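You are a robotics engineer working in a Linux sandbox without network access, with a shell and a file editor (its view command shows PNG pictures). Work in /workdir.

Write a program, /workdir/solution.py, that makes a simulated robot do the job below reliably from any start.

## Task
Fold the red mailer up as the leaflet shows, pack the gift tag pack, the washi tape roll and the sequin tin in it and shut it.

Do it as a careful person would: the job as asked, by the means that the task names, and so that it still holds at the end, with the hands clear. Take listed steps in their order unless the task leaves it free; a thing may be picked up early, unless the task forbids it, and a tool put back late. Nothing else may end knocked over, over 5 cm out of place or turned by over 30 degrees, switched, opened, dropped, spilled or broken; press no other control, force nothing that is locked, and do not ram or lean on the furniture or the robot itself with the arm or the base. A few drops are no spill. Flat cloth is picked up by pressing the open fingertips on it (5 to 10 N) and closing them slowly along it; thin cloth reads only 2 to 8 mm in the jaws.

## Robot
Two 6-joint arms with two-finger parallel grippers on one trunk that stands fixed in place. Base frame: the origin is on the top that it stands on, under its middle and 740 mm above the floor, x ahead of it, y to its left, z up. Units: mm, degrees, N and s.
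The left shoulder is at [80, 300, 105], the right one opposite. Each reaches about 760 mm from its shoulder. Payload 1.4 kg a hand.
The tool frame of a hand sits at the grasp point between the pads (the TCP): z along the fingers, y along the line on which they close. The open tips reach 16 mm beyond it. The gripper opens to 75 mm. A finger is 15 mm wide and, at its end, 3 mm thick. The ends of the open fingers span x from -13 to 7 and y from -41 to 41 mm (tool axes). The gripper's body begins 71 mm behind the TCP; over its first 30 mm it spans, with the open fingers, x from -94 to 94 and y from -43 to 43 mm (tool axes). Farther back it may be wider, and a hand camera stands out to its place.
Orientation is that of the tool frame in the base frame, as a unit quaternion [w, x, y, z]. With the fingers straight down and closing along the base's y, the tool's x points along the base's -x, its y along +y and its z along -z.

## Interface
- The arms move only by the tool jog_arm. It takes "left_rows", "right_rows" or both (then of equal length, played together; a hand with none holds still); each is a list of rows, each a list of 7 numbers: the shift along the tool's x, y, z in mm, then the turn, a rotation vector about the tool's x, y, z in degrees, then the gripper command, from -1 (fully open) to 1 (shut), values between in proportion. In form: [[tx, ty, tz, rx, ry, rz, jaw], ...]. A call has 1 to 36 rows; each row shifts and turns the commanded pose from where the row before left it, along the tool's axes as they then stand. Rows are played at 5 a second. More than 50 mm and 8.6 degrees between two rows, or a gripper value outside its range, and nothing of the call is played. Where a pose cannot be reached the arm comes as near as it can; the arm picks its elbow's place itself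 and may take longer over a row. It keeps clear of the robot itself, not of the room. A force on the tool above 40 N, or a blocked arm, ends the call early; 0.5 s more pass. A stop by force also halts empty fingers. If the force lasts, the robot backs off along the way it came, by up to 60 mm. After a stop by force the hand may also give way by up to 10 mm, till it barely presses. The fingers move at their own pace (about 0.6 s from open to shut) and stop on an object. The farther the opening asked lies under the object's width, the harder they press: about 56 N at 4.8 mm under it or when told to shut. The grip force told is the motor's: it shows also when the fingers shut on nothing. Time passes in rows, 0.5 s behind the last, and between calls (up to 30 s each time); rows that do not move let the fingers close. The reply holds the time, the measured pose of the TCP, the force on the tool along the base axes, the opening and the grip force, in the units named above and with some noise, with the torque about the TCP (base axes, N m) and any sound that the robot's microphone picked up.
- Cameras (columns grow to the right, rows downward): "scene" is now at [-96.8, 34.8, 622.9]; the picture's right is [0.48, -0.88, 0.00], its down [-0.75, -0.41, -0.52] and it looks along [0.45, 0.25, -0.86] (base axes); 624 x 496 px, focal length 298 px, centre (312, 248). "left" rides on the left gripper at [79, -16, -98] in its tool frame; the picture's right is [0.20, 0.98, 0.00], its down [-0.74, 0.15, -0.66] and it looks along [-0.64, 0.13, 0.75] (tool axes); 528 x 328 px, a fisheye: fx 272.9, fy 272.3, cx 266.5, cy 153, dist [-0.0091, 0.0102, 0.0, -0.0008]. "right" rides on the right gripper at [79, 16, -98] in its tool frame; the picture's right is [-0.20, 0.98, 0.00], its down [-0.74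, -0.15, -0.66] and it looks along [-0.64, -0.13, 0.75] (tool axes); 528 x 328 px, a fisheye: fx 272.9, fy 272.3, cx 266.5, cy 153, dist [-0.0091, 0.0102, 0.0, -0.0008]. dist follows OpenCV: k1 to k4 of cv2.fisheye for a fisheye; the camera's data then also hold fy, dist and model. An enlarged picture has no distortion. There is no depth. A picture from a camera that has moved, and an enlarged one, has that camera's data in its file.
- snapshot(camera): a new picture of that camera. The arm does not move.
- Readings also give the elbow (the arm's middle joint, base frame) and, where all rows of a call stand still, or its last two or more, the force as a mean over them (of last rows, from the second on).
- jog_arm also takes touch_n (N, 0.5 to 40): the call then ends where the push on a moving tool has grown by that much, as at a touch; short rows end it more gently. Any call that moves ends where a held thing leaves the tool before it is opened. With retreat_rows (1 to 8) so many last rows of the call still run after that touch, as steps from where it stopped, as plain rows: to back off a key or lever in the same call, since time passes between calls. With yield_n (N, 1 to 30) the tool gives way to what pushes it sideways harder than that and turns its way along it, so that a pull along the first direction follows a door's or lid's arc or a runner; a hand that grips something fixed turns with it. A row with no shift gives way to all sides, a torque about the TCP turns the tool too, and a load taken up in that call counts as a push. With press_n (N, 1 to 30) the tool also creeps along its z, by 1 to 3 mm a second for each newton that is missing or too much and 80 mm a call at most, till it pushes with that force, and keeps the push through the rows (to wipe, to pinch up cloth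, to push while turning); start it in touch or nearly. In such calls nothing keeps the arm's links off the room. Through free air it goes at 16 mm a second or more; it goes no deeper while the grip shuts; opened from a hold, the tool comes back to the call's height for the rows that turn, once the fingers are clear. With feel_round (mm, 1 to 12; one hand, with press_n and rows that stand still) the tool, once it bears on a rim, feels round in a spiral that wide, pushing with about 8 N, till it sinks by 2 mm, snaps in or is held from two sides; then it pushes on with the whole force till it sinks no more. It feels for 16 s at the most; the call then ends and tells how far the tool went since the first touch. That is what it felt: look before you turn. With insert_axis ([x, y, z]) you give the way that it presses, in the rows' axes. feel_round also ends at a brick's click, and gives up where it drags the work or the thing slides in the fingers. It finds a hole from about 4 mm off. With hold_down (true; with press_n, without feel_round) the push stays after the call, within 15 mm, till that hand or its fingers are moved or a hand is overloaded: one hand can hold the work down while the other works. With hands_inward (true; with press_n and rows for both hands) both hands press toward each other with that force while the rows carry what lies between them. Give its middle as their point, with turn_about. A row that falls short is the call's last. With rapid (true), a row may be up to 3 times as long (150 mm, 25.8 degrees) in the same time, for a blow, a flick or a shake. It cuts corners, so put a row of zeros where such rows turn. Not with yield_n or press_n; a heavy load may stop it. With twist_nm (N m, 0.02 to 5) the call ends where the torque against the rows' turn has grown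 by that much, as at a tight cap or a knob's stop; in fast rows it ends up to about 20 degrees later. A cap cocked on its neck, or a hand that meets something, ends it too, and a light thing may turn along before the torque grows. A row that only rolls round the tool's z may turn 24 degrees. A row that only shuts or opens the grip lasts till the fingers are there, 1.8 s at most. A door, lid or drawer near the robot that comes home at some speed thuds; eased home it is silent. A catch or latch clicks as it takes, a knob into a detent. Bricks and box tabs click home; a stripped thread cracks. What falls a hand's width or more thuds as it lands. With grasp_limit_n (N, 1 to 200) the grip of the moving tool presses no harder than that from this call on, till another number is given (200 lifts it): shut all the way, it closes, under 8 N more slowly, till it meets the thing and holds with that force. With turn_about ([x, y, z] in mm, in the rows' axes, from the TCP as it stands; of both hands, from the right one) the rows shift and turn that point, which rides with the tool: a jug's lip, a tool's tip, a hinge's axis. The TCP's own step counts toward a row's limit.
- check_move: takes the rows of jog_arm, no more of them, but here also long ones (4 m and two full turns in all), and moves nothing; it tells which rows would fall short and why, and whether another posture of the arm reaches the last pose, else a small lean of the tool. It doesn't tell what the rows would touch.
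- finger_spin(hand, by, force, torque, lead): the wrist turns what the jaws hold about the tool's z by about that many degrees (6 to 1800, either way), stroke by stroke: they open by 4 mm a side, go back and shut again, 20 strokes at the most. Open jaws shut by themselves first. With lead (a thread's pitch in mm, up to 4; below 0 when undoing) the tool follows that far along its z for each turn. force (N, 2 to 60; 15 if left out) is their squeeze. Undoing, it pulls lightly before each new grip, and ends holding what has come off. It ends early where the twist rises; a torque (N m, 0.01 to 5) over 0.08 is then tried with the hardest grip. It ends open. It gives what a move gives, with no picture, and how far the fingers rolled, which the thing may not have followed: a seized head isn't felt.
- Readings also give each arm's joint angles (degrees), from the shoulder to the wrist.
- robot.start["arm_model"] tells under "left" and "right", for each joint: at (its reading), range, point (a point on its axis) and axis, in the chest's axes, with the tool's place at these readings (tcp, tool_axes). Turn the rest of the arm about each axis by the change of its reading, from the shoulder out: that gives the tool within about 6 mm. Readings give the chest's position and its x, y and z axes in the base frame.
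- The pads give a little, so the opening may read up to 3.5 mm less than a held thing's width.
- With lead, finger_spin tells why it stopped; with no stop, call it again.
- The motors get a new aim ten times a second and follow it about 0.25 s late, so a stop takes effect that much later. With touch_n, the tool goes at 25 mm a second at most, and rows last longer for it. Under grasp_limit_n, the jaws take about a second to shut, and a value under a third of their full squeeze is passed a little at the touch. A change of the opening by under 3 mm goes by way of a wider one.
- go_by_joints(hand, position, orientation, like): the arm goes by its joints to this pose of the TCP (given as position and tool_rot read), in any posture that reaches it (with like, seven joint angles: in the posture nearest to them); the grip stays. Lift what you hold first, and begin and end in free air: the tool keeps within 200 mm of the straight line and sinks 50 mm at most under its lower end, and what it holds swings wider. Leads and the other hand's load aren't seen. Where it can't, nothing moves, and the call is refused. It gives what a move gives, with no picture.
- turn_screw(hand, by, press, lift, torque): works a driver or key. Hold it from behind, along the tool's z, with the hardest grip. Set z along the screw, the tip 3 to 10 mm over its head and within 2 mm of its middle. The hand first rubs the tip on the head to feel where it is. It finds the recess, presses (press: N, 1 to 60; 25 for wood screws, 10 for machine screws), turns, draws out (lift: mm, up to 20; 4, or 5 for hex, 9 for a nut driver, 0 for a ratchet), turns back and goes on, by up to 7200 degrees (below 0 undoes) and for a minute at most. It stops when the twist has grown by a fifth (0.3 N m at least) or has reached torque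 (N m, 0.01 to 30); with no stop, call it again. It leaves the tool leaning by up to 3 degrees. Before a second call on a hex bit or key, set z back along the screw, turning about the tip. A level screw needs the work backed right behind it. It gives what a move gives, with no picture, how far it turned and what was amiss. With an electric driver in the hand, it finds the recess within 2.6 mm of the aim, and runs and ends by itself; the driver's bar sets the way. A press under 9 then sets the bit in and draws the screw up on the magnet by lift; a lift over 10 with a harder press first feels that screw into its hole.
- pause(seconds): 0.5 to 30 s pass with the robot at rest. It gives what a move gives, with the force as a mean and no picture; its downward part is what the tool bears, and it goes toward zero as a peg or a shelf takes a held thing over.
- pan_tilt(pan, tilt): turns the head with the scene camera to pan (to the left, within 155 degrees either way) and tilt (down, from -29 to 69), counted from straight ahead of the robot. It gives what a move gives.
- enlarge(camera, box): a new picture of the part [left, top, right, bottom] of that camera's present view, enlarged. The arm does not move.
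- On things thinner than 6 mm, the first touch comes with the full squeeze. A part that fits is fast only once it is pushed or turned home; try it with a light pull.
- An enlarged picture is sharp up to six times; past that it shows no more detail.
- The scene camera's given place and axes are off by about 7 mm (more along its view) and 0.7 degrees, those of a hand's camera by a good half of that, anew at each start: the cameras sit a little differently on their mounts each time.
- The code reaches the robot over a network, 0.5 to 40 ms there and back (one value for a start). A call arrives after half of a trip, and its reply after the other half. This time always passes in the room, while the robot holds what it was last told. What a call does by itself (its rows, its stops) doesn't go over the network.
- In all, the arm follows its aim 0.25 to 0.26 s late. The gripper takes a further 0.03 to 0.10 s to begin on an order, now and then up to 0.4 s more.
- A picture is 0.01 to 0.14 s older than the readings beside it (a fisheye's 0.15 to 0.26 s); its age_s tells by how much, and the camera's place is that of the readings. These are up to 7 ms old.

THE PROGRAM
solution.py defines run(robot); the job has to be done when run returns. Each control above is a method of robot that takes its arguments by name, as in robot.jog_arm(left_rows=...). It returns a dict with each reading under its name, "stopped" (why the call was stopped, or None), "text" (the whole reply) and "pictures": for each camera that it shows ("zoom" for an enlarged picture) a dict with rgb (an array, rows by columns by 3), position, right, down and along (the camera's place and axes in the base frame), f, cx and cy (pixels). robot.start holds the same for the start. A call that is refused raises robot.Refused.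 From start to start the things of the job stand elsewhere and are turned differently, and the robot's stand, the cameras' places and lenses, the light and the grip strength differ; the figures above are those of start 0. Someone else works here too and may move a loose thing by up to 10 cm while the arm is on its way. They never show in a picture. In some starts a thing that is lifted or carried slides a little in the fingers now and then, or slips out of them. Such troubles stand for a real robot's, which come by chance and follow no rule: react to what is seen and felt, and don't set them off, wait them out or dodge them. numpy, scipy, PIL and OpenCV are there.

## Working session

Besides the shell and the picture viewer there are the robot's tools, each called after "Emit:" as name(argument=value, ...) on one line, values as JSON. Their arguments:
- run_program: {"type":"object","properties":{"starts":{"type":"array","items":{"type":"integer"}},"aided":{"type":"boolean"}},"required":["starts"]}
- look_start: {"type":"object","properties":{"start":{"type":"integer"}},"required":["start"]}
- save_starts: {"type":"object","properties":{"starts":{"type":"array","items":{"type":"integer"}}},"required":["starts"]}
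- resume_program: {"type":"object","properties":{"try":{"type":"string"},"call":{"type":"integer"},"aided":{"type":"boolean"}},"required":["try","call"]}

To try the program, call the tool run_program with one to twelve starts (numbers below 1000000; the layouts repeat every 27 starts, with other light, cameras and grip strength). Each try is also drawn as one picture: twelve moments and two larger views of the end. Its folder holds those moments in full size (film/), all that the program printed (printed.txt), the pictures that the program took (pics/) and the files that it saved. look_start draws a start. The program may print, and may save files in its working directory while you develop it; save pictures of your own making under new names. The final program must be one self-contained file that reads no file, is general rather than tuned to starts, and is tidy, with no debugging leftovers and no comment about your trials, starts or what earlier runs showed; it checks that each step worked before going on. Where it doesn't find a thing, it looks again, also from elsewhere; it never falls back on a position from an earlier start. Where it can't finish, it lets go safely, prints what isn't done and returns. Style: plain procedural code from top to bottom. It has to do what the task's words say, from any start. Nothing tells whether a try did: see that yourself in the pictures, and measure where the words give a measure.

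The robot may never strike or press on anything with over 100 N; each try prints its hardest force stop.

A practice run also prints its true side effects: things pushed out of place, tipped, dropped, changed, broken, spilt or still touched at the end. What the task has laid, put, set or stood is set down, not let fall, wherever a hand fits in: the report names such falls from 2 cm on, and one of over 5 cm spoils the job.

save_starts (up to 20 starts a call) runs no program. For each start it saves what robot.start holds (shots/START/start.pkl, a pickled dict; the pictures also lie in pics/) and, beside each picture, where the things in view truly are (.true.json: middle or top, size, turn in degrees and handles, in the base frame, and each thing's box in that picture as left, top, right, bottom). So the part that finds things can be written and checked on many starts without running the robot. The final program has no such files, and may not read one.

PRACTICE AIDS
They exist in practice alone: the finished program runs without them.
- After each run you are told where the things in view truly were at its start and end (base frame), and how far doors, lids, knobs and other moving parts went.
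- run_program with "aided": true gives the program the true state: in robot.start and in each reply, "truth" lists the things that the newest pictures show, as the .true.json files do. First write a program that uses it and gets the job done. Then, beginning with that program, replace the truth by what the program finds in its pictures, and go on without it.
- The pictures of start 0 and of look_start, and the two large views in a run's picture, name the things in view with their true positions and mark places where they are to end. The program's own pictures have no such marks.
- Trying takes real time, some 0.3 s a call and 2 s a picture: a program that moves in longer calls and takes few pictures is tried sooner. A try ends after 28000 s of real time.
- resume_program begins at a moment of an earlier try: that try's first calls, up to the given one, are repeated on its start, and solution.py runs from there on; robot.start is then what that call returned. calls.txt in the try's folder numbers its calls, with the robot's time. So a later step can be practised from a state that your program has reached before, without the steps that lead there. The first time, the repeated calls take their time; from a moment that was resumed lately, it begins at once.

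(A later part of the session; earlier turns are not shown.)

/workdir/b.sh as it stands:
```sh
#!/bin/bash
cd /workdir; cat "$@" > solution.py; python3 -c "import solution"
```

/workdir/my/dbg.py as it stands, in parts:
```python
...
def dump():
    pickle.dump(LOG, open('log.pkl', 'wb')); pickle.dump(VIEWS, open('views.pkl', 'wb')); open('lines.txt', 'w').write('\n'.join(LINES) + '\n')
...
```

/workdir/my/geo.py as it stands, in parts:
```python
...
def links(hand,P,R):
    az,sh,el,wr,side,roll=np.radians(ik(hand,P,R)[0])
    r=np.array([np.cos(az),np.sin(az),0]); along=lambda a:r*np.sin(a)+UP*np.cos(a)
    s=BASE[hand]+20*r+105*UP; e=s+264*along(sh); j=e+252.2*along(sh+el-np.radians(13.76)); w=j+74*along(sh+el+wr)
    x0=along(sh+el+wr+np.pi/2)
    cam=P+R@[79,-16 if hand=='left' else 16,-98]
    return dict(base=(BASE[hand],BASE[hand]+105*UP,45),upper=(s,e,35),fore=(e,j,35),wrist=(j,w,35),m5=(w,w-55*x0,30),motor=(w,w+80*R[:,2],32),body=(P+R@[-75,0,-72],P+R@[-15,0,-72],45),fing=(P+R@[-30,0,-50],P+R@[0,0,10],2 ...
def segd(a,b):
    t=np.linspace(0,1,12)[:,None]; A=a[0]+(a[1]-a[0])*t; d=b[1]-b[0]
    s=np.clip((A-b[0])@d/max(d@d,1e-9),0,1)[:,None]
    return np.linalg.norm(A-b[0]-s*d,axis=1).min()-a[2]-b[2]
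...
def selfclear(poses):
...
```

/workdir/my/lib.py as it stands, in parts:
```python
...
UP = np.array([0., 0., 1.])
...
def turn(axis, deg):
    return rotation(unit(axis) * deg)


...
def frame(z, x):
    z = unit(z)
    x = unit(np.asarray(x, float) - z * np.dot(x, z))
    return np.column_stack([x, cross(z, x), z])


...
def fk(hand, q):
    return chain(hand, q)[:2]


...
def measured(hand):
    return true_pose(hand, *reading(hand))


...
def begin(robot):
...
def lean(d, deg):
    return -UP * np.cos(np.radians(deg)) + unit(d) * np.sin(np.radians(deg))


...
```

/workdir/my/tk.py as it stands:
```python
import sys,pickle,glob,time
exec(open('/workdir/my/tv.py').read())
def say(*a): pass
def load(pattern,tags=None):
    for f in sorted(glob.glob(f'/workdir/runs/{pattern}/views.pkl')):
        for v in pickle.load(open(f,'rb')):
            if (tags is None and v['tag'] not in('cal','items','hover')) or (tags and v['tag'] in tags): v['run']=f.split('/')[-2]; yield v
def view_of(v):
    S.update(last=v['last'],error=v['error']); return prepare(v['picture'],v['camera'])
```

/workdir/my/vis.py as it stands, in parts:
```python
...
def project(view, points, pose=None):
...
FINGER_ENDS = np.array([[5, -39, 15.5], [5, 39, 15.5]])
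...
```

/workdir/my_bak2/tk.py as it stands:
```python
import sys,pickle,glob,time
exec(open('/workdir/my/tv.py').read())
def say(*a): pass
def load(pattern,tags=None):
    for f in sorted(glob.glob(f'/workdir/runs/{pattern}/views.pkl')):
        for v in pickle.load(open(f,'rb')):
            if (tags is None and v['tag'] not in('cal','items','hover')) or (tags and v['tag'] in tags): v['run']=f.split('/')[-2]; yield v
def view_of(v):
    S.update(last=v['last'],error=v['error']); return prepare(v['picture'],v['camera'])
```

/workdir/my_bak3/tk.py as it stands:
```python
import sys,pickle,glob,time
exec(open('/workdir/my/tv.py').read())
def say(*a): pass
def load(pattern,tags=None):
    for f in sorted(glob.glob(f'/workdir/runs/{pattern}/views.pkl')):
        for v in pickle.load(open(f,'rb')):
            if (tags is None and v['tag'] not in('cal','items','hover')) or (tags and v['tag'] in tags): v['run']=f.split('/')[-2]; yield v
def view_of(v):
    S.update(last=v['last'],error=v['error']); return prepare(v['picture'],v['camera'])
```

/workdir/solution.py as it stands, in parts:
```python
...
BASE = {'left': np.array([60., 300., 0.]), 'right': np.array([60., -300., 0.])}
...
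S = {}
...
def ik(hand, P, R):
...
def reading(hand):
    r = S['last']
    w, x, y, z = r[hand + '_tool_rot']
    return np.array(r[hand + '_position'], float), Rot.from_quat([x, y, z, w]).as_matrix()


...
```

View /workdir/runs/079_start40/film.png

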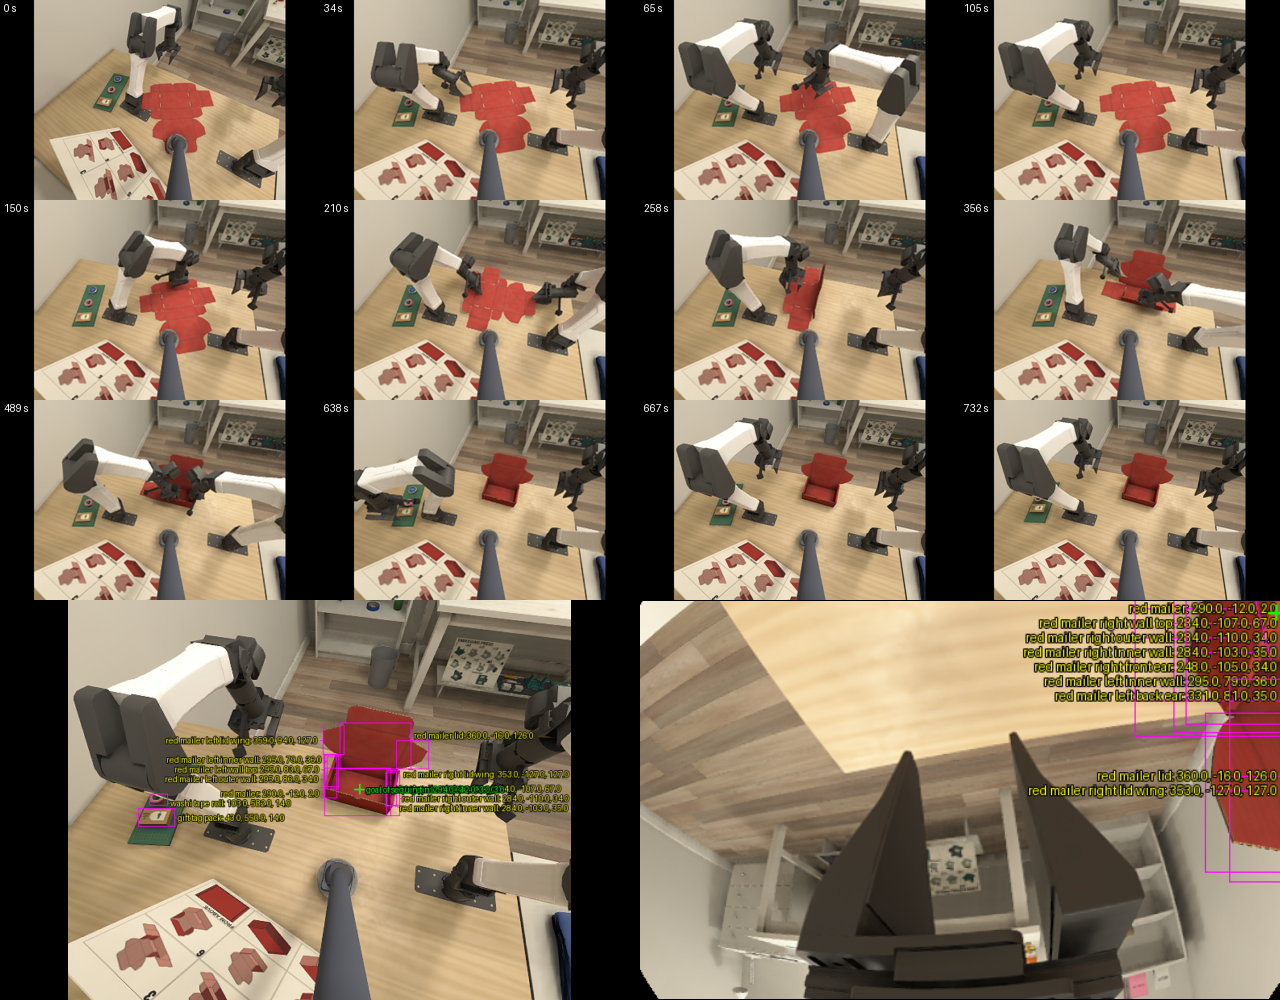

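```bash
cd /workdir; python3 - <<'E'
import pickle,glob,sys,numpy as np
sys.path.insert(0,'my'); import geo
from solution import *
np.set_printoptions(precision=0,suppress=True)
for f in sorted(glob.glob('runs/0[67]*/log.pkl')):
    L=pickle.load(open(f,'rb')); n=0
    for e in L:
        r=e['r']; k=[k for k in r if 'reach' in k]
        if k and 'body' in str(r[k[0]]) and n<4:
            n+=1; S['last']=r; h='left' if 'left' in k[0] else 'right'
            P,R=reading(h); Lk=geo.links(h,P,R)
            c={a+'-'+b:round(geo.segd(Lk[a],Lk[b])) for a in ['body','fing','cam','motor','stalk','m5','wrist'] for b in ['base','upper']}
            print(f[5:-8],k,str(r[k[0]])[-40:],ik(h,P,R)[0],sorted(c.items(),key=lambda t:t[1])[:3], 'cam',Lk['cam'][0]-BASE[h])
L=pickle.load(open('runs/079_start40/log.pkl','rb'))
for e in L[-16:]:
    S['last']=e['r']; P,R=reading('left'); print(P,R[:,2]*100,R[:,0]*100,ik('left',P,R)[0],e['r']['left_ft_force'],e['r']['left_width'],geo.selfclear({'left':(P,R)}))
print(pickle.load(open('shots/0/start.pkl','rb'))['arm_model']['left'])
E
grep -h -A3 "^upright" runs/079_start*/lines.txt | grep ^roll | cut -d'(' -f1,2 | sed 's/(.*be.[0-9]* //' | paste - - - | cut -c1-200
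```

```text
064_start2 ['left hand out of reach, approached as far as the arm can'] s body; short by 8.0 mm and 2.0 degrees) [-53.  -9. 143.  11.   0.   5.] [('cam-upper', 110), ('cam-base', 111), ('stalk-upper', 122)] cam [ 101. -142.   49.]
068_start1 ['left hand out of reach, approached as far as the arm can'] s body; short by 6.0 mm and 0.0 degrees) [ 72. -22. 148.  24. -12.  17.] [('cam-upper', 55), ('cam-base', 59), ('stalk-upper', 67)] cam [ 31. 118.  68.]
077_start6 ['left hand out of reach, approached as far as the arm can'] s body; short by 3.0 mm and 0.0 degrees) [-10. -26. 126.  86.  -1. -58.] [('fing-upper', 40), ('fing-base', 48), ('body-upper', 53)] cam [  67. -128.  225.]
078_start15 ['left hand out of reach, approached as far as the arm can']  body; short by 11.0 mm and 0.0 degrees) [ -4. -26. 125.  85.   2. -53.] [('fing-upper', 38), ('fing-base', 47), ('body-upper', 54)] cam [  74. -110.  221.]
078_start19 ['right hand out of reach, approached as far as the arm can']  body; short by 12.0 mm and 0.0 degrees) [  4. -28. 126.  85.  -2.  54.] [('fing-upper', 39), ('fing-base', 48), ('body-upper', 54)] cam [ 75. 112. 220.]
078_start25 ['left hand out of reach, approached as far as the arm can'] s body; short by 8.0 mm and 0.0 degrees) [ -3. -29. 127.  84.   3. -50.] [('fing-upper', 37), ('fing-base', 46), ('body-upper', 52)] cam [  67. -104.  217.]
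079_start28 ['right hand out of reach, approached as far as the arm can']  body; short by 20.0 mm and 1.0 degrees) [ 35. -39. 134.  62.  19. -29.] [('cam-upper', 15), ('cam-base', 20), ('stalk-upper', 27)] cam [ 57.  16. 163.]
079_start42 ['left hand out of reach, approached as far as the arm can'] s body; short by 8.0 mm and 1.0 degrees) [ 23. -25. 141.  55.  -4.  29.] [('cam-upper', 12), ('cam-base', 17), ('stalk-upper', 24)] cam [ 43.  63. 129.]
079_start44 ['right hand out of reach, approached as far as the arm can'] s body; short by 9.0 mm and 1.0 degrees) [-33.   9. 128.  78.  58. -41.] [('cam-upper', 14), ('stalk-upper', 26), ('cam-base', 40)] cam [ 88. -32. 148.]
079_start44 ['right hand out of reach, approached as far as the arm can']  body; short by 22.0 mm and 2.0 degrees) [-33.   9. 128.  78.  58. -41.] [('cam-upper', 14), ('stalk-upper', 26), ('cam-base', 40)] cam [ 88. -32. 148.]
079_start44 ['right hand out of reach, approached as far as the arm can']  body; short by 13.0 mm and 0.0 degrees) [-33.   9. 128.  78.  58. -41.] [('cam-upper', 14), ('stalk-upper', 26), ('cam-base', 40)] cam [ 88. -32. 148.]
079_start44 ['right hand out of reach, approached as far as the arm can']  body; short by 14.0 mm and 2.0 degrees) [-33.   5. 128.  76.  50. -38.] [('cam-upper', 12), ('stalk-upper', 24), ('cam-base', 37)] cam [ 81. -39. 150.]
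079_start46 ['right hand out of reach, approached as far as the arm can']  body; short by 15.0 mm and 0.0 degrees) [  5. -28. 126.  85.  -2.  56.] [('fing-upper', 39), ('fing-base', 48), ('body-upper', 54)] cam [ 74. 115. 222.]
079_start50 ['right hand out of reach, approached as far as the arm can']  body; short by 12.0 mm and 0.0 degrees) [  4. -27. 126.  85.  -0.  54.] [('fing-upper', 39), ('fing-base', 48), ('body-upper', 54)] cam [ 74. 113. 223.]
079_start50 ['left hand out of reach, approached as far as the arm can'] s body; short by 3.0 mm and 0.0 degrees) [ 17. -26. 141.  51.  -5.  27.] [('cam-upper', 12), ('cam-base', 19), ('stalk-upper', 24)] cam [ 60.  54. 123.]
079_start52 ['right hand out of reach, approached as far as the arm can'] s body; short by 7.0 mm and 6.0 degrees) [-20.   1. 131.  66.  42. -29.] [('cam-upper', 16), ('stalk-upper', 28), ('cam-base', 32)] cam [ 87. -18. 137.]
079_start52 ['right hand out of reach, approached as far as the arm can'] s body; short by 6.0 mm and 4.0 degrees) [-24.   9. 135.  61.  45. -34.] [('cam-upper', 13), ('cam-base', 23), ('stalk-upper', 25)] cam [ 82. -25. 103.]
079_start52 ['right hand out of reach, approached as far as the arm can'] s body; short by 7.0 mm and 0.0 degrees) [-24.   9. 135.  61.  45. -34.] [('cam-upper', 13), ('cam-base', 23), ('stalk-upper', 25)] cam [ 82. -25. 103.]
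079_start52 ['right hand out of reach, approached as far as the arm can'] s body; short by 6.0 mm and 1.0 degrees) [-24.   9. 135.  61.  45. -34.] [('cam-upper', 13), ('cam-base', 23), ('stalk-upper', 25)] cam [ 82. -25. 103.]
[ 28. 566.  48.] [ -7.  46. -88.] [ 24. -85. -47.] [ 98. -14. 137.  30.   1.  -7.] [-0.2, -1.0, 7.1] 74.5 ('l.cam-upper', 86)
[ 28. 566.  48.] [ -7.  46. -88.] [ 24. -85. -47.] [ 98. -14. 137.  30.   1.  -7.] [0.3, -1.2, 5.2] 74.5 ('l.cam-upper', 86)
[ 32. 535. 101.] [ -8.  45. -89.] [ 24. -86. -45.] [ 97. -23. 130.  47.   1.  -7.] [-1.2, -1.4, -1.9] 74.9 ('l.cam-upper', 66)
[ 16. 703. 124.] [ -9.  46. -88.] [ 25. -85. -47.] [96. 13. 92. 47.  2. -9.] [0.9, -3.3, -2.9] 74.9 ('l.cam-upper', 199)
[300. 296. 137.] [ 31.  -1. -95.] [-95.  -1. -31.] [ -0. -14. 114.  62.  -1.  -1.] [2.2, 1.3, 1.0] 74.9 ('l.cam-upper', 84)
[300. 296. 137.] [ 31.  -1. -95.] [-95.  -1. -31.] [ -0. -14. 114.  62.  -1.  -1.] [1.3, 0.4, 0.8] 74.9 ('l.cam-upper', 84)
[ 40. 532. 108.] [ -7.  38. -92.] [ 21. -90. -39.] [ 95. -20. 126.  52.   2.  -8.] [-0.1, 1.1, -0.2] 74.9 ('l.cam-upper', 71)
[ 40. 532. 108.] [ -7.  38. -92.] [ 22. -90. -38.] [ 95. -20. 125.  52.   2.  -8.] [0.0, 1.9, 0.2] 74.9 ('l.cam-upper', 71)
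[ 31. 566.  53.] [-11.  54. -83.] [ 21. -81. -55.] [ 95. -20. 141.  25.   3.  -8.] [1.1, 0.4, 1.5] 74.9 ('l.cam-upper', 81)
[ 28. 565.  53.] [-12.  54. -83.] [ 20. -81. -55.] [ 96. -20. 141.  25.   4.  -7.] [0.6, -1.8, 0.2] 74.9 ('l.cam-upper', 81)
[ 27. 583.  50.] [-12.  61. -78.] [ 20. -75. -63.] [ 96. -19. 144.  17.   3.  -7.] [-0.2, -3.4, 11.3] 74.5 ('l.cam-upper', 97)
[ 28. 585.  51.] [-11.  62. -78.] [ 20. -75. -63.] [ 96. -19. 144.  17.   3.  -7.] [0.7, -1.5, 2.1] 74.9 ('l.cam-upper', 98)
[ 28. 585.  51.] [-11.  62. -78.] [ 20. -75. -63.] [ 96. -19. 144.  17.   3.  -7.] [0.6, -0.5, 2.6] 74.9 ('l.cam-upper', 98)
[ 35. 539. 101.] [-12.  60. -79.] [ 19. -77. -61.] [ 94. -33. 139.  37.   4.  -7.] [-0.3, -0.3, -2.4] 74.9 ('l.cam-upper', 55)
[ 16. 704. 124.] [-13.  60. -79.] [ 20. -76. -62.] [ 95.   5. 105.  32.   5.  -7.] [0.9, -2.2, -0.5] 74.9 ('l.cam-upper', 211)
[299. 297. 135.] [ 30.  -1. -95.] [-95.  -2. -30.] [ -0. -14. 114.  63.  -0.  -1.] [1.0, 0.9, 1.8] 74.9 ('l.cam-upper', 84)
{'at': [0.57, 25.34, 0.0, 76.43, 79.27, 89.6, 0.7], 'range': [[-148.0, 173.0], [-88.0, 118.0], [0.0, 0.0], [2.0, 175.0], [-88.0, 88.0], [2.0, 178.0], [-118.0, 118.0]], 'point': [[60.0, 300.0, -40.9], [80.0, 299.8, 0.0], [80.0, 299.8, 0.0], [193.0, 298.6, 238.6], [445.1, 296.1, 247.4], [483.2, 295.8, 172.7], [443.1, 295.9, 138.1]], 'axis': [[0.0, 0.0, -1.0], [0.01, 1.0, 0.0], [0.0, 0.0, 0.0], [0.01, 1.0, 0.0], [0.01, 1.0, 0.0], [0.9998, -0.01, -0.0182], [0.0183, 0.0069, 0.9998]], 'slides': [False, False, False, False, False, False, False], 'tcp': [396.7, 294.9, 7.9], 'tool_axes': [[-0.9998, -0.0022, 0.0183], [-0.0024, 1.0, -0.0068], [-0.0183, -0.0069, -0.9998]]}
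roll r 175,-6,78 F 1,0,-2 w0 o+40 t+8 i+7 fe-97 be-87	roll r 95,-9,106 F 0,1,-0 w0 o+89 t+6 i+5 fe-97 be-87	roll r 63,-9,78 F 2,-1,1 w0 o+90 t+69 i+12 fe-97 be-87
roll l -175,-13,76 F -2,1,-2 w0 o-39 t-8 i-7	roll l -95,-15,103 F -2,0,-1 w0 o-90 t-6 i-5	roll l -66,-16,77 F -3,-1,-0 w0 o-90 t-74 i-11
roll r 176,-8,77 F 1,-0,-2 w0 o+39 t+8 i+7 fe-96 be-88	roll r 95,-11,106 F 1,-0,-2 w0 o+89 t+6 i+5 fe-96 be-88	roll r 63,-11,78 F 2,-1,1 w0 o+90 t+71 i+12 fe-96 be-88
roll l -176,-9,76 F -1,0,-2 w0 o-39 t-8 i-7	roll l -94,-12,104 F -2,1,-2 w0 o-90 t-6 i-5	roll l -64,-12,77 F -2,-1,2 w0 o-90 t-72 i-12
roll r 175,-7,78 F 1,0,-3 w0 o+39 t+8 i+7 fe-97 be-87	roll r 94,-8,106 F 0,0,-0 w0 o+89 t+6 i+5 fe-97 be-87	roll r 63,-9,79 F 2,-2,2 w0 o+90 t+66 i+12 fe-97 be-87
roll l -176,-10,74 F -2,0,-2 w0 o-38 t-8 i-7	roll l -95,-13,102 F -1,1,-1 w0 o-90 t-6 i-5	roll l -68,-13,76 F -3,-1,1 w0 o-90 t-73 i-11
roll r 174,-7,79 F 0,-1,-3 w0 o+41 t+8 i+6 fe-96 be-87	roll r 93,-8,107 F 2,-0,-1 w0 o+90 t+6 i+5 fe-96 be-87	roll r 61,-8,79 F 2,-1,1 w0 o+90 t+69 i+12 fe-96 be-87
roll l -179,-9,76 F -3,1,-2 w0 o-37 t-8 i-7	roll l -98,-12,104 F -2,1,-2 w0 o-87 t-6 i-5	roll l -95,-12,77 F -6,-1,5 w0 o-91 t-16 i-4
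roll r 177,-6,76 F 1,0,-3 w0 o+39 t+8 i+7 fe-99 be-86	roll r 95,-8,104 F 2,0,-1 w0 o+89 t+6 i+5 fe-99 be-86	roll r 65,-9,76 F 2,-2,2 w0 o+90 t+72 i+12 fe-99 be-86
roll l -176,-11,75 F -1,-1,-2 w0 o-39 t-8 i-7	roll l -95,-15,105 F -2,-1,-1 w0 o-89 t-6 i-5	roll l -65,-16,76 F -1,0,2 w0 o-90 t-74 i-12
roll r 172,-8,76 F 0,-1,-2 w0 o+40 t+8 i+6 fe-96 be-85	roll r 92,-9,103 F 2,-0,-3 w0 o+90 t+7 i+6 fe-96 be-85	roll r 63,-10,77 F 2,-0,1 w0 o+91 t+72 i+12 fe-96 be-85
roll l -175,-13,74 F -1,0,-2 w0 o-39 t-7 i-6	roll l -95,-14,103 F -1,1,-0 w0 o-90 t-6 i-5	roll l -66,-15,75 F -2,-1,2 w0 o-90 t-76 i-11
roll r 172,-6,76 F 0,-2,-2 w0 o+41 t+7 i+6 fe-96 be-83	roll r 92,-8,104 F 3,-1,-2 w0 o+90 t+8 i+6 fe-96 be-83	roll r 63,-8,77 F 2,-0,1 w0 o+90 t+72 i+12 fe-96 be-83
roll l -176,-13,75 F -0,-1,-2 w0 o-39 t-8 i-7	roll l -94,-15,104 F -2,-1,-1 w0 o-90 t-6 i-5	roll l -64,-15,76 F -2,-0,1 w0 o-90 t-73 i-12
roll r 161,-3,82 F 2,2,-1 w0 fe-95 be-82	roll r 80,-9,108 F 1,1,-0 w0 fe-95 be-82	roll r 57,-13,72 F 3,-1,-2 w0 fe-95 be-82
roll r 174,-2,78 F 2,0,-3 w0 o+41 t+8 i+7 fe-95 be-81	roll r 92,-6,107 F 2,-3,-1 w0 o+90 t+7 i+5 fe-95 be-81	roll r 63,-6,79 F 2,-1,2 w0 o+90 t+57 i+26 fe-95 be-81
roll l -176,-13,76 F -1,-0,-2 w0 o-39 t-8 i-7	roll l -94,-15,104 F -1,-0,-2 w0 o-90 t-6 i-5	roll l -63,-15,76 F -2,-1,2 w0 o-90 t-73 i-12
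roll r 173,-3,77 F 1,0,-1 w0 o+41 t+7 i+6 fe-96 be-85	roll r 92,-7,105 F 2,0,-0 w0 o+90 t+6 i+5 fe-96 be-85	roll r 62,-8,78 F 3,-1,2 w0 o+91 t+71 i+12 fe-96 be-85
roll l -176,-15,76 F -2,0,-3 w0 o-38 t-8 i-7	roll l -96,-16,104 F -1,-2,-0 w0 o-90 t-6 i-5	roll l -66,-17,77 F -3,-1,1 w0 o-90 t-73 i-12
```

```bash
cd /workdir; cat my/tv.py; grep -h -A4 "^calibrated" runs/079_start40/lines.txt; python3 - <<'E'
exec(open('/workdir/my/tk.py').read())
from PIL import Image
ims=[]
for v in list(load('079_start40',['hover']))[:2]+list(load('079_start27',['hover']))[:2]:
    w=view_of(v); im=cv2.resize(w['rgb'],None,fx=1.25,fy=1.25)
    P,R=measured('left')
    pts=[P+R@f for f in FINGER_ENDS]+[P+R@(f+[-6,0,k]) for f in FINGER_ENDS for k in (40,70,85)]
    for u in project(w,np.array(pts)): cv2.circle(im,tuple((u*1.25).astype(int)),2,(0,255,255),-1)
    ims.append(im)
Image.fromarray(np.vstack([np.hstack(ims[:2]),np.hstack(ims[2:])])).save('my/o.png')
E
```

```text
import sys,json,glob,time
exec(open('/workdir/my/lib.py').read()); exec(open('/workdir/my/vis.py').read())
from PIL import Image
class Rb: pass
def overlay(view,box,k=1):
    im=view['rgb'].copy(); im[view['hidden']]=im[view['hidden']]//2+np.array([0,0,100],'u1')
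    im=cv2.resize(im,None,fx=k,fy=k)
    _,_,uv,_=visible_rim(view,box)
    for p in uv: cv2.circle(im,tuple(int((v+.5)*k*4) for v in p),4,(0,255,0),-1,shift=2)
    return im
def sheet(ims,cols,size=(624,496)):
    ims=[cv2.resize(i,size,interpolation=cv2.INTER_AREA) for i in ims]
    while len(ims)%cols: ims.append(0*ims[0])
    Image.fromarray(np.vstack([np.hstack(ims[i:i+cols]) for i in range(0,len(ims),cols)])).save('/workdir/my/o.png')
calibrated [7, 7] 59
{'scene': array([-0.1,  4.6,  9.5, -0.2, -0.1, -0.1]), 'left': array([ 0.8, -0.5,  0.8,  2.4,  0.4,  0.9,  4.2, -2.3, -1. ,  0. , -0.6, -0.1, -5.1, -1.7,  1.6, -0.2, -0.1, -0. ]), 'right': array([ 1.2,  0. , -0.4, -0.7, -0.8, -0.2, -3.2,  2.5,  0.1,  0.1, -0.6, -0.3, -3.9,  0.4,  3.4,  0.3,  0.1,  0.1])}
flip slack 20.255338163370524 [ 0.  0. -1.]
abut l 30,-132,1 F -1,-5,6 w75 (251,1,114) 
anchored l 30,-60,2 F -0,1,19 w75 (251,1,114) 
```

View /workdir/my/o.png

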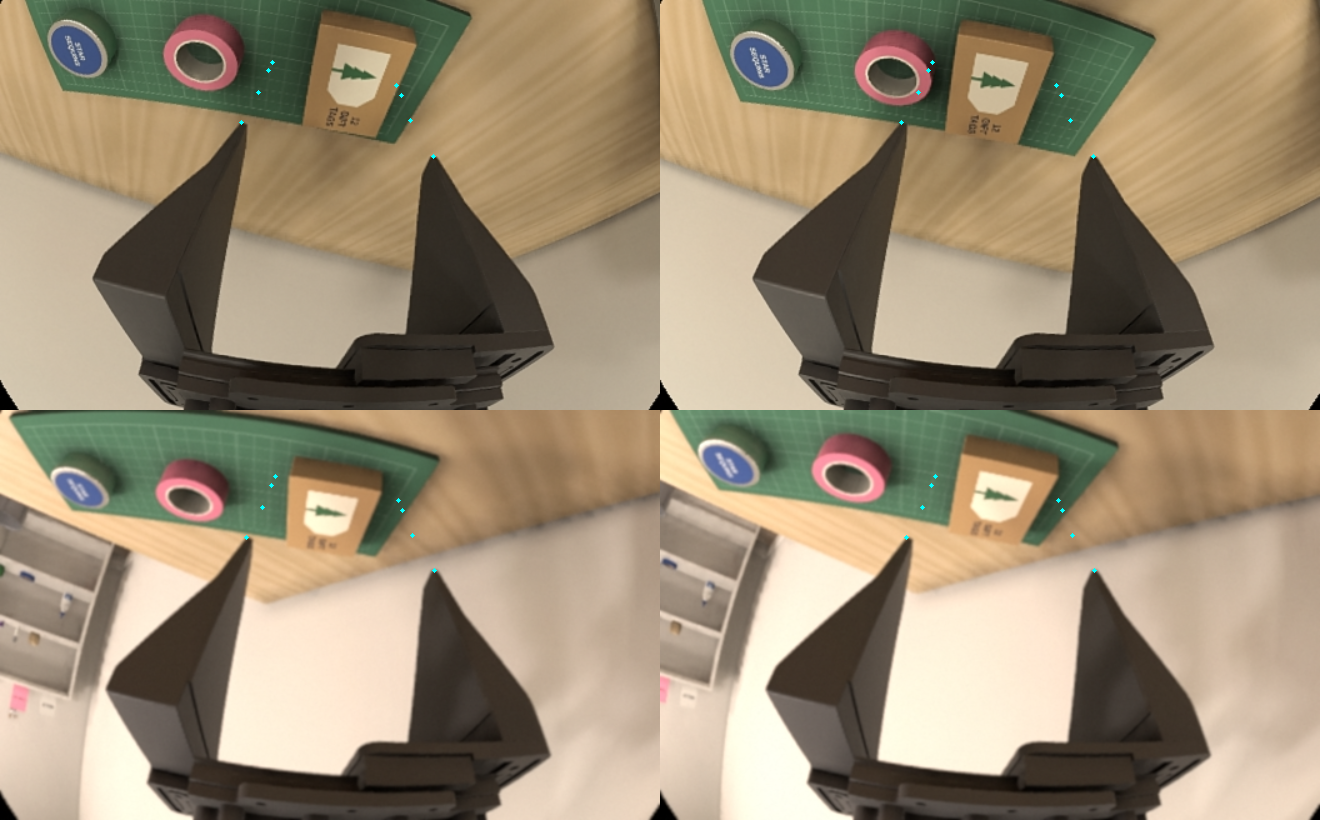

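```bash
cd /workdir; for r in 078_start15 078_start19 079_start28 079_start46 079_start50; do echo $r; grep -n -B2 -A1 -m1 "robot's body" runs/$r/lines.txt | cut -c1-160; done
cat > my/probe.py <<'E'
import pickle
def say(*a): pass
def run(robot):
    begin(robot); rng=np.random.default_rng(int(abs(robot.start['left_position'][2])*10)); out=[]
    hand='left'
    P0,R0=reading(hand)
    for trial in range(700):
        az=rng.uniform(-75,110); tilt=rng.uniform(0,75); d=rng.uniform(-110,110); roll=rng.uniform(-115,115); z=rng.uniform(10,200)
        r=turn(UP,az)[:,0]
        R=frame(lean(turn(UP,d)@r,tilt),-r); R=turn(R[:,2],roll)@R
        line=[(BASE[hand]+r*k+z*UP,R) for k in np.arange(420,40,-15.)]
        ok=[ik(hand,*p)[1]>1 for p in line]
        if sum(ok)<6: continue
        i=ok.index(True); j=i
        while j<len(ok) and ok[j]: j+=1
        line=line[i:j]
        q0,q1=ik(hand,P0,R0)[0],ik(hand,*line[0])[0]
        path=[fk(hand,q0+(q1-q0)*t) for t in np.linspace(0,1,9)[1:]]+line[1:]
        rows=[];a=(P0,R0)
        for b in path[:36]:
            rows.append([*map(float,a[1].T@(b[0]-a[0])),*map(float,Rot.from_matrix(a[1].T@b[1]).as_rotvec(degrees=True)),-1.]); a=b
        try: t=robot.check_move(left_rows=rows)['text']
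        except robot.Refused as e: t='REFUSED '+str(e)
        out.append((path[:36],t))
        if len(out)<4: print(t)
    pickle.dump(out,open('probe.pkl','wb'))
E
./b.sh my/lib.py my/probe.py
```

```text
078_start15
65-carried l 23,-62,39 F -0,1,1 w3 (274,57,228) F82 B81 be+-13 be--13 tilt5
66-left l 20,-100,70 F -0,-2,-2 w75 (282,51,229) F49 B79 be+-13 be--13
67:STOP None ["row 7 (row 7: the arm would meet the robot's body; short by 11.0 mm and 0.0 degrees)"]
68-LOOK turn_blank (283,51,229) F50 B80 mis523  | err be-+13 be++13
078_start19
118-carried r -27,-60,40 F -0,2,2 w2 (276,-62,311) F79 B80 T-3 be+-12 be--12 tilt10
119-left r -25,-94,71 F -0,1,-1 w75 (280,-59,311) F44 B78 T-3 be+-12 be--12
120:STOP None ["row 7 (row 7: the arm would meet the robot's body; short by 12.0 mm and 0.0 degrees)"]
121-LOOK turn_blank (280,-57,312) F45 B77 mis566  | err
079_start28
222-LOOK bend_tuck (283,-17,270) F89 T57 B87 w+93 w-93 mis0  | err
223-held r 47,-59,39 F -1,-0,9 w2 (264,-13,252) F90 B84 T53 w+93 w-93
224:STOP None ["row 7 (row 7: the arm would meet the robot's body; short by 20.0 mm and 1.0 degrees)"]
225-LOOK wings (265,-13,252) F89 T51 B84 w+93 w-93 mis621  | err
079_start46
65-carried r -25,-60,38 F 0,1,2 w3 (274,-60,311) F77 B80 T-3 be+-13 be--13 tilt11
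66-left r -23,-95,71 F 1,-2,-2 w75 (278,-57,311) F45 B78 T-3 be+-13 be--12
67:STOP None ["row 7 (row 7: the arm would meet the robot's body; short by 15.0 mm and 0.0 degrees)"]
68-LOOK turn_blank (279,-55,311) F46 B77 be+-4 be--14 mis228  | err
079_start50
65-carried r -25,-61,40 F -0,2,1 w2 (275,-59,312) F80 B81 be+-14 be--14 tilt9
66-left r -22,-96,73 F 1,-0,-1 w74 (281,-54,311) F47 B78 be+-14 be--14
67:STOP None ["row 7 (row 7: the arm would meet the robot's body; short by 12.0 mm and 0.0 degrees)"]
68-LOOK turn_blank (281,-52,312) F48 B79 be+7 be-5 mis892 WIDE | err be++20 be-+19
```

Emit:
run_program(starts=[1], aided=true)

```text
start 1: the program ran to its end; ended at 4 s after 598 calls; force stops 0; side effects: none; picture: runs/080_start1/film.png
truly, at the start (base frame, mm): red mailer middle [278.0, 143.0, 2.0], turned 99.0 degrees; gift tag pack middle [236.0, 537.0, 14.0], turned -76.0 degrees; red mailer inside top [274.0, 142.0, 3.0], turned 99.0 degrees; washi tape roll middle [147.0, 520.0, 14.0], turned -79.0 degrees; sequin tin middle [59.0, 502.0, 14.0], turned -79.0 degrees; red mailer right front ear middle [350.0, 279.0, 2.0], turned to -0.0 degrees (shut 90.0, open 0.0); red mailer front wall middle [371.0, 158.0, 2.0], turned to 0.0 degrees (shut 90.0, open 0.0); red mailer right outer wall middle [257.0, 272.0, 2.0], turned to 0.0 degrees (shut 90.0, open 0.0); red mailer right wall top middle [251.0, 308.0, 2.0], turned to 0.0 degrees (shut 90.0, open 0.0); red mailer right inner wall middle [246.0, 343.0, 2.0], turned to 0.0 degrees (shut 90.0, open 0.0); red mailer right back ear middle [167.0, 249.0, 2.0], turned to 0.0 degrees (shut 90.0, open 0.0); red mailer left inner wall middle [311.0, -56.0, 2.0], turned to 0.0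 degrees (shut 90.0, open 0.0); red mailer left front ear middle [389.0, 37.0, 2.0], turned to -0.0 degrees (shut 90.0, open 0.0); red mailer back wall middle [185.0, 128.0, 2.0], turned to -0.0 degrees (shut 90.0, open 0.0); red mailer left wall top middle [305.0, -22.0, 2.0], turned to 0.0 degrees (shut 90.0, open 0.0); red mailer left outer wall middle [299.0, 14.0, 2.0], turned to 0.0 degrees (shut 90.0, open 0.0)
truly, at the end (base frame, mm): red mailer middle [278.0, 143.0, 2.0], turned 99.0 degrees; gift tag pack middle [236.0, 537.0, 14.0], turned -76.0 degrees; red mailer inside top [274.0, 142.0, 3.0], turned 99.0 degrees; washi tape roll middle [147.0, 520.0, 14.0], turned -79.0 degrees; sequin tin middle [59.0, 502.0, 14.0], turned -79.0 degrees; red mailer right front ear middle [350.0, 279.0, 2.0], turned to -0.0 degrees (shut 90.0, open 0.0); red mailer front wall middle [371.0, 158.0, 2.0], turned to 0.0 degrees (shut 90.0, open 0.0); red mailer right outer wall middle [257.0, 272.0, 2.0], turned to 0.0 degrees (shut 90.0, open 0.0); red mailer right wall top middle [251.0, 308.0, 2.0], turned to 0.0 degrees (shut 90.0, open 0.0); red mailer right inner wall middle [246.0, 343.0, 2.0], turned to 0.0 degrees (shut 90.0, open 0.0); red mailer right back ear middle [167.0, 249.0, 2.0], turned to 0.0 degrees (shut 90.0, open 0.0); red mailer left inner wall middle [311.0, -56.0, 2.0], turned to 0.0 degrees (shut 90.0, open 0.0); red mailer left front ear middle [389.0, 37.0, 2.0], turned to -0.0 degrees (shut 90.0, open 0.0); red mailer back wall middle [185.0, 128.0, 2.0], turned to -0.0 degrees (shut 90.0, open 0.0); red mailer left wall top middle [305.0, -22.0, 2.0], turned to 0.0 degrees (shut 90.0, open 0.0); red mailer left outer wall middle [299.0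, 14.0, 2.0], turned to 0.0 degrees (shut 90.0, open 0.0)
truly, parts that move: red mailer right front ear turns from 90 (shut) to 0 (open) degrees: -0 at the start, -0 to -0 on the way, -0 at the end; red mailer front wall turns from 90 (shut) to 0 (open) degrees: 0 at the start, 0 to 0 on the way, 0 at the end; red mailer right outer wall turns from 90 (shut) to 0 (open) degrees: 0 at the start, 0 to 0 on the way, 0 at the end; red mailer right wall top turns from 90 (shut) to 0 (open) degrees: 0 at the start, 0 to 0 on the way, 0 at the end; red mailer right inner wall turns from 90 (shut) to 0 (open) degrees: 0 at the start, 0 to 0 on the way, 0 at the end; red mailer right back ear turns from 90 (shut) to 0 (open) degrees: 0 at the start, 0 to 0 on the way, 0 at the end; red mailer left inner wall turns from 90 (shut) to 0 (open) degrees: 0 at the start, 0 to 0 on the way, 0 at the end; red mailer left front ear turns from 90 (shut) to 0 (open) degrees: -0 at the start, -0 to -0 on the way, -0 at the end
left hand would fall short: row 24, 25, 26, 27, 28, 29, 30 (row 24: the arm would meet the robot's body; short by 9.0 mm and 0.0 degrees; no clear posture reaches the last pose from here; it does with the tool turned by [28.0, -5.0, 10.0] degrees about the base axes)
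left hand would fall short: row 29, 30 (row 29: the arm would meet the robot's body; short by 4.0 mm and 0.0 degrees; no clear posture reaches the last pose from here)
every row is in reach
```

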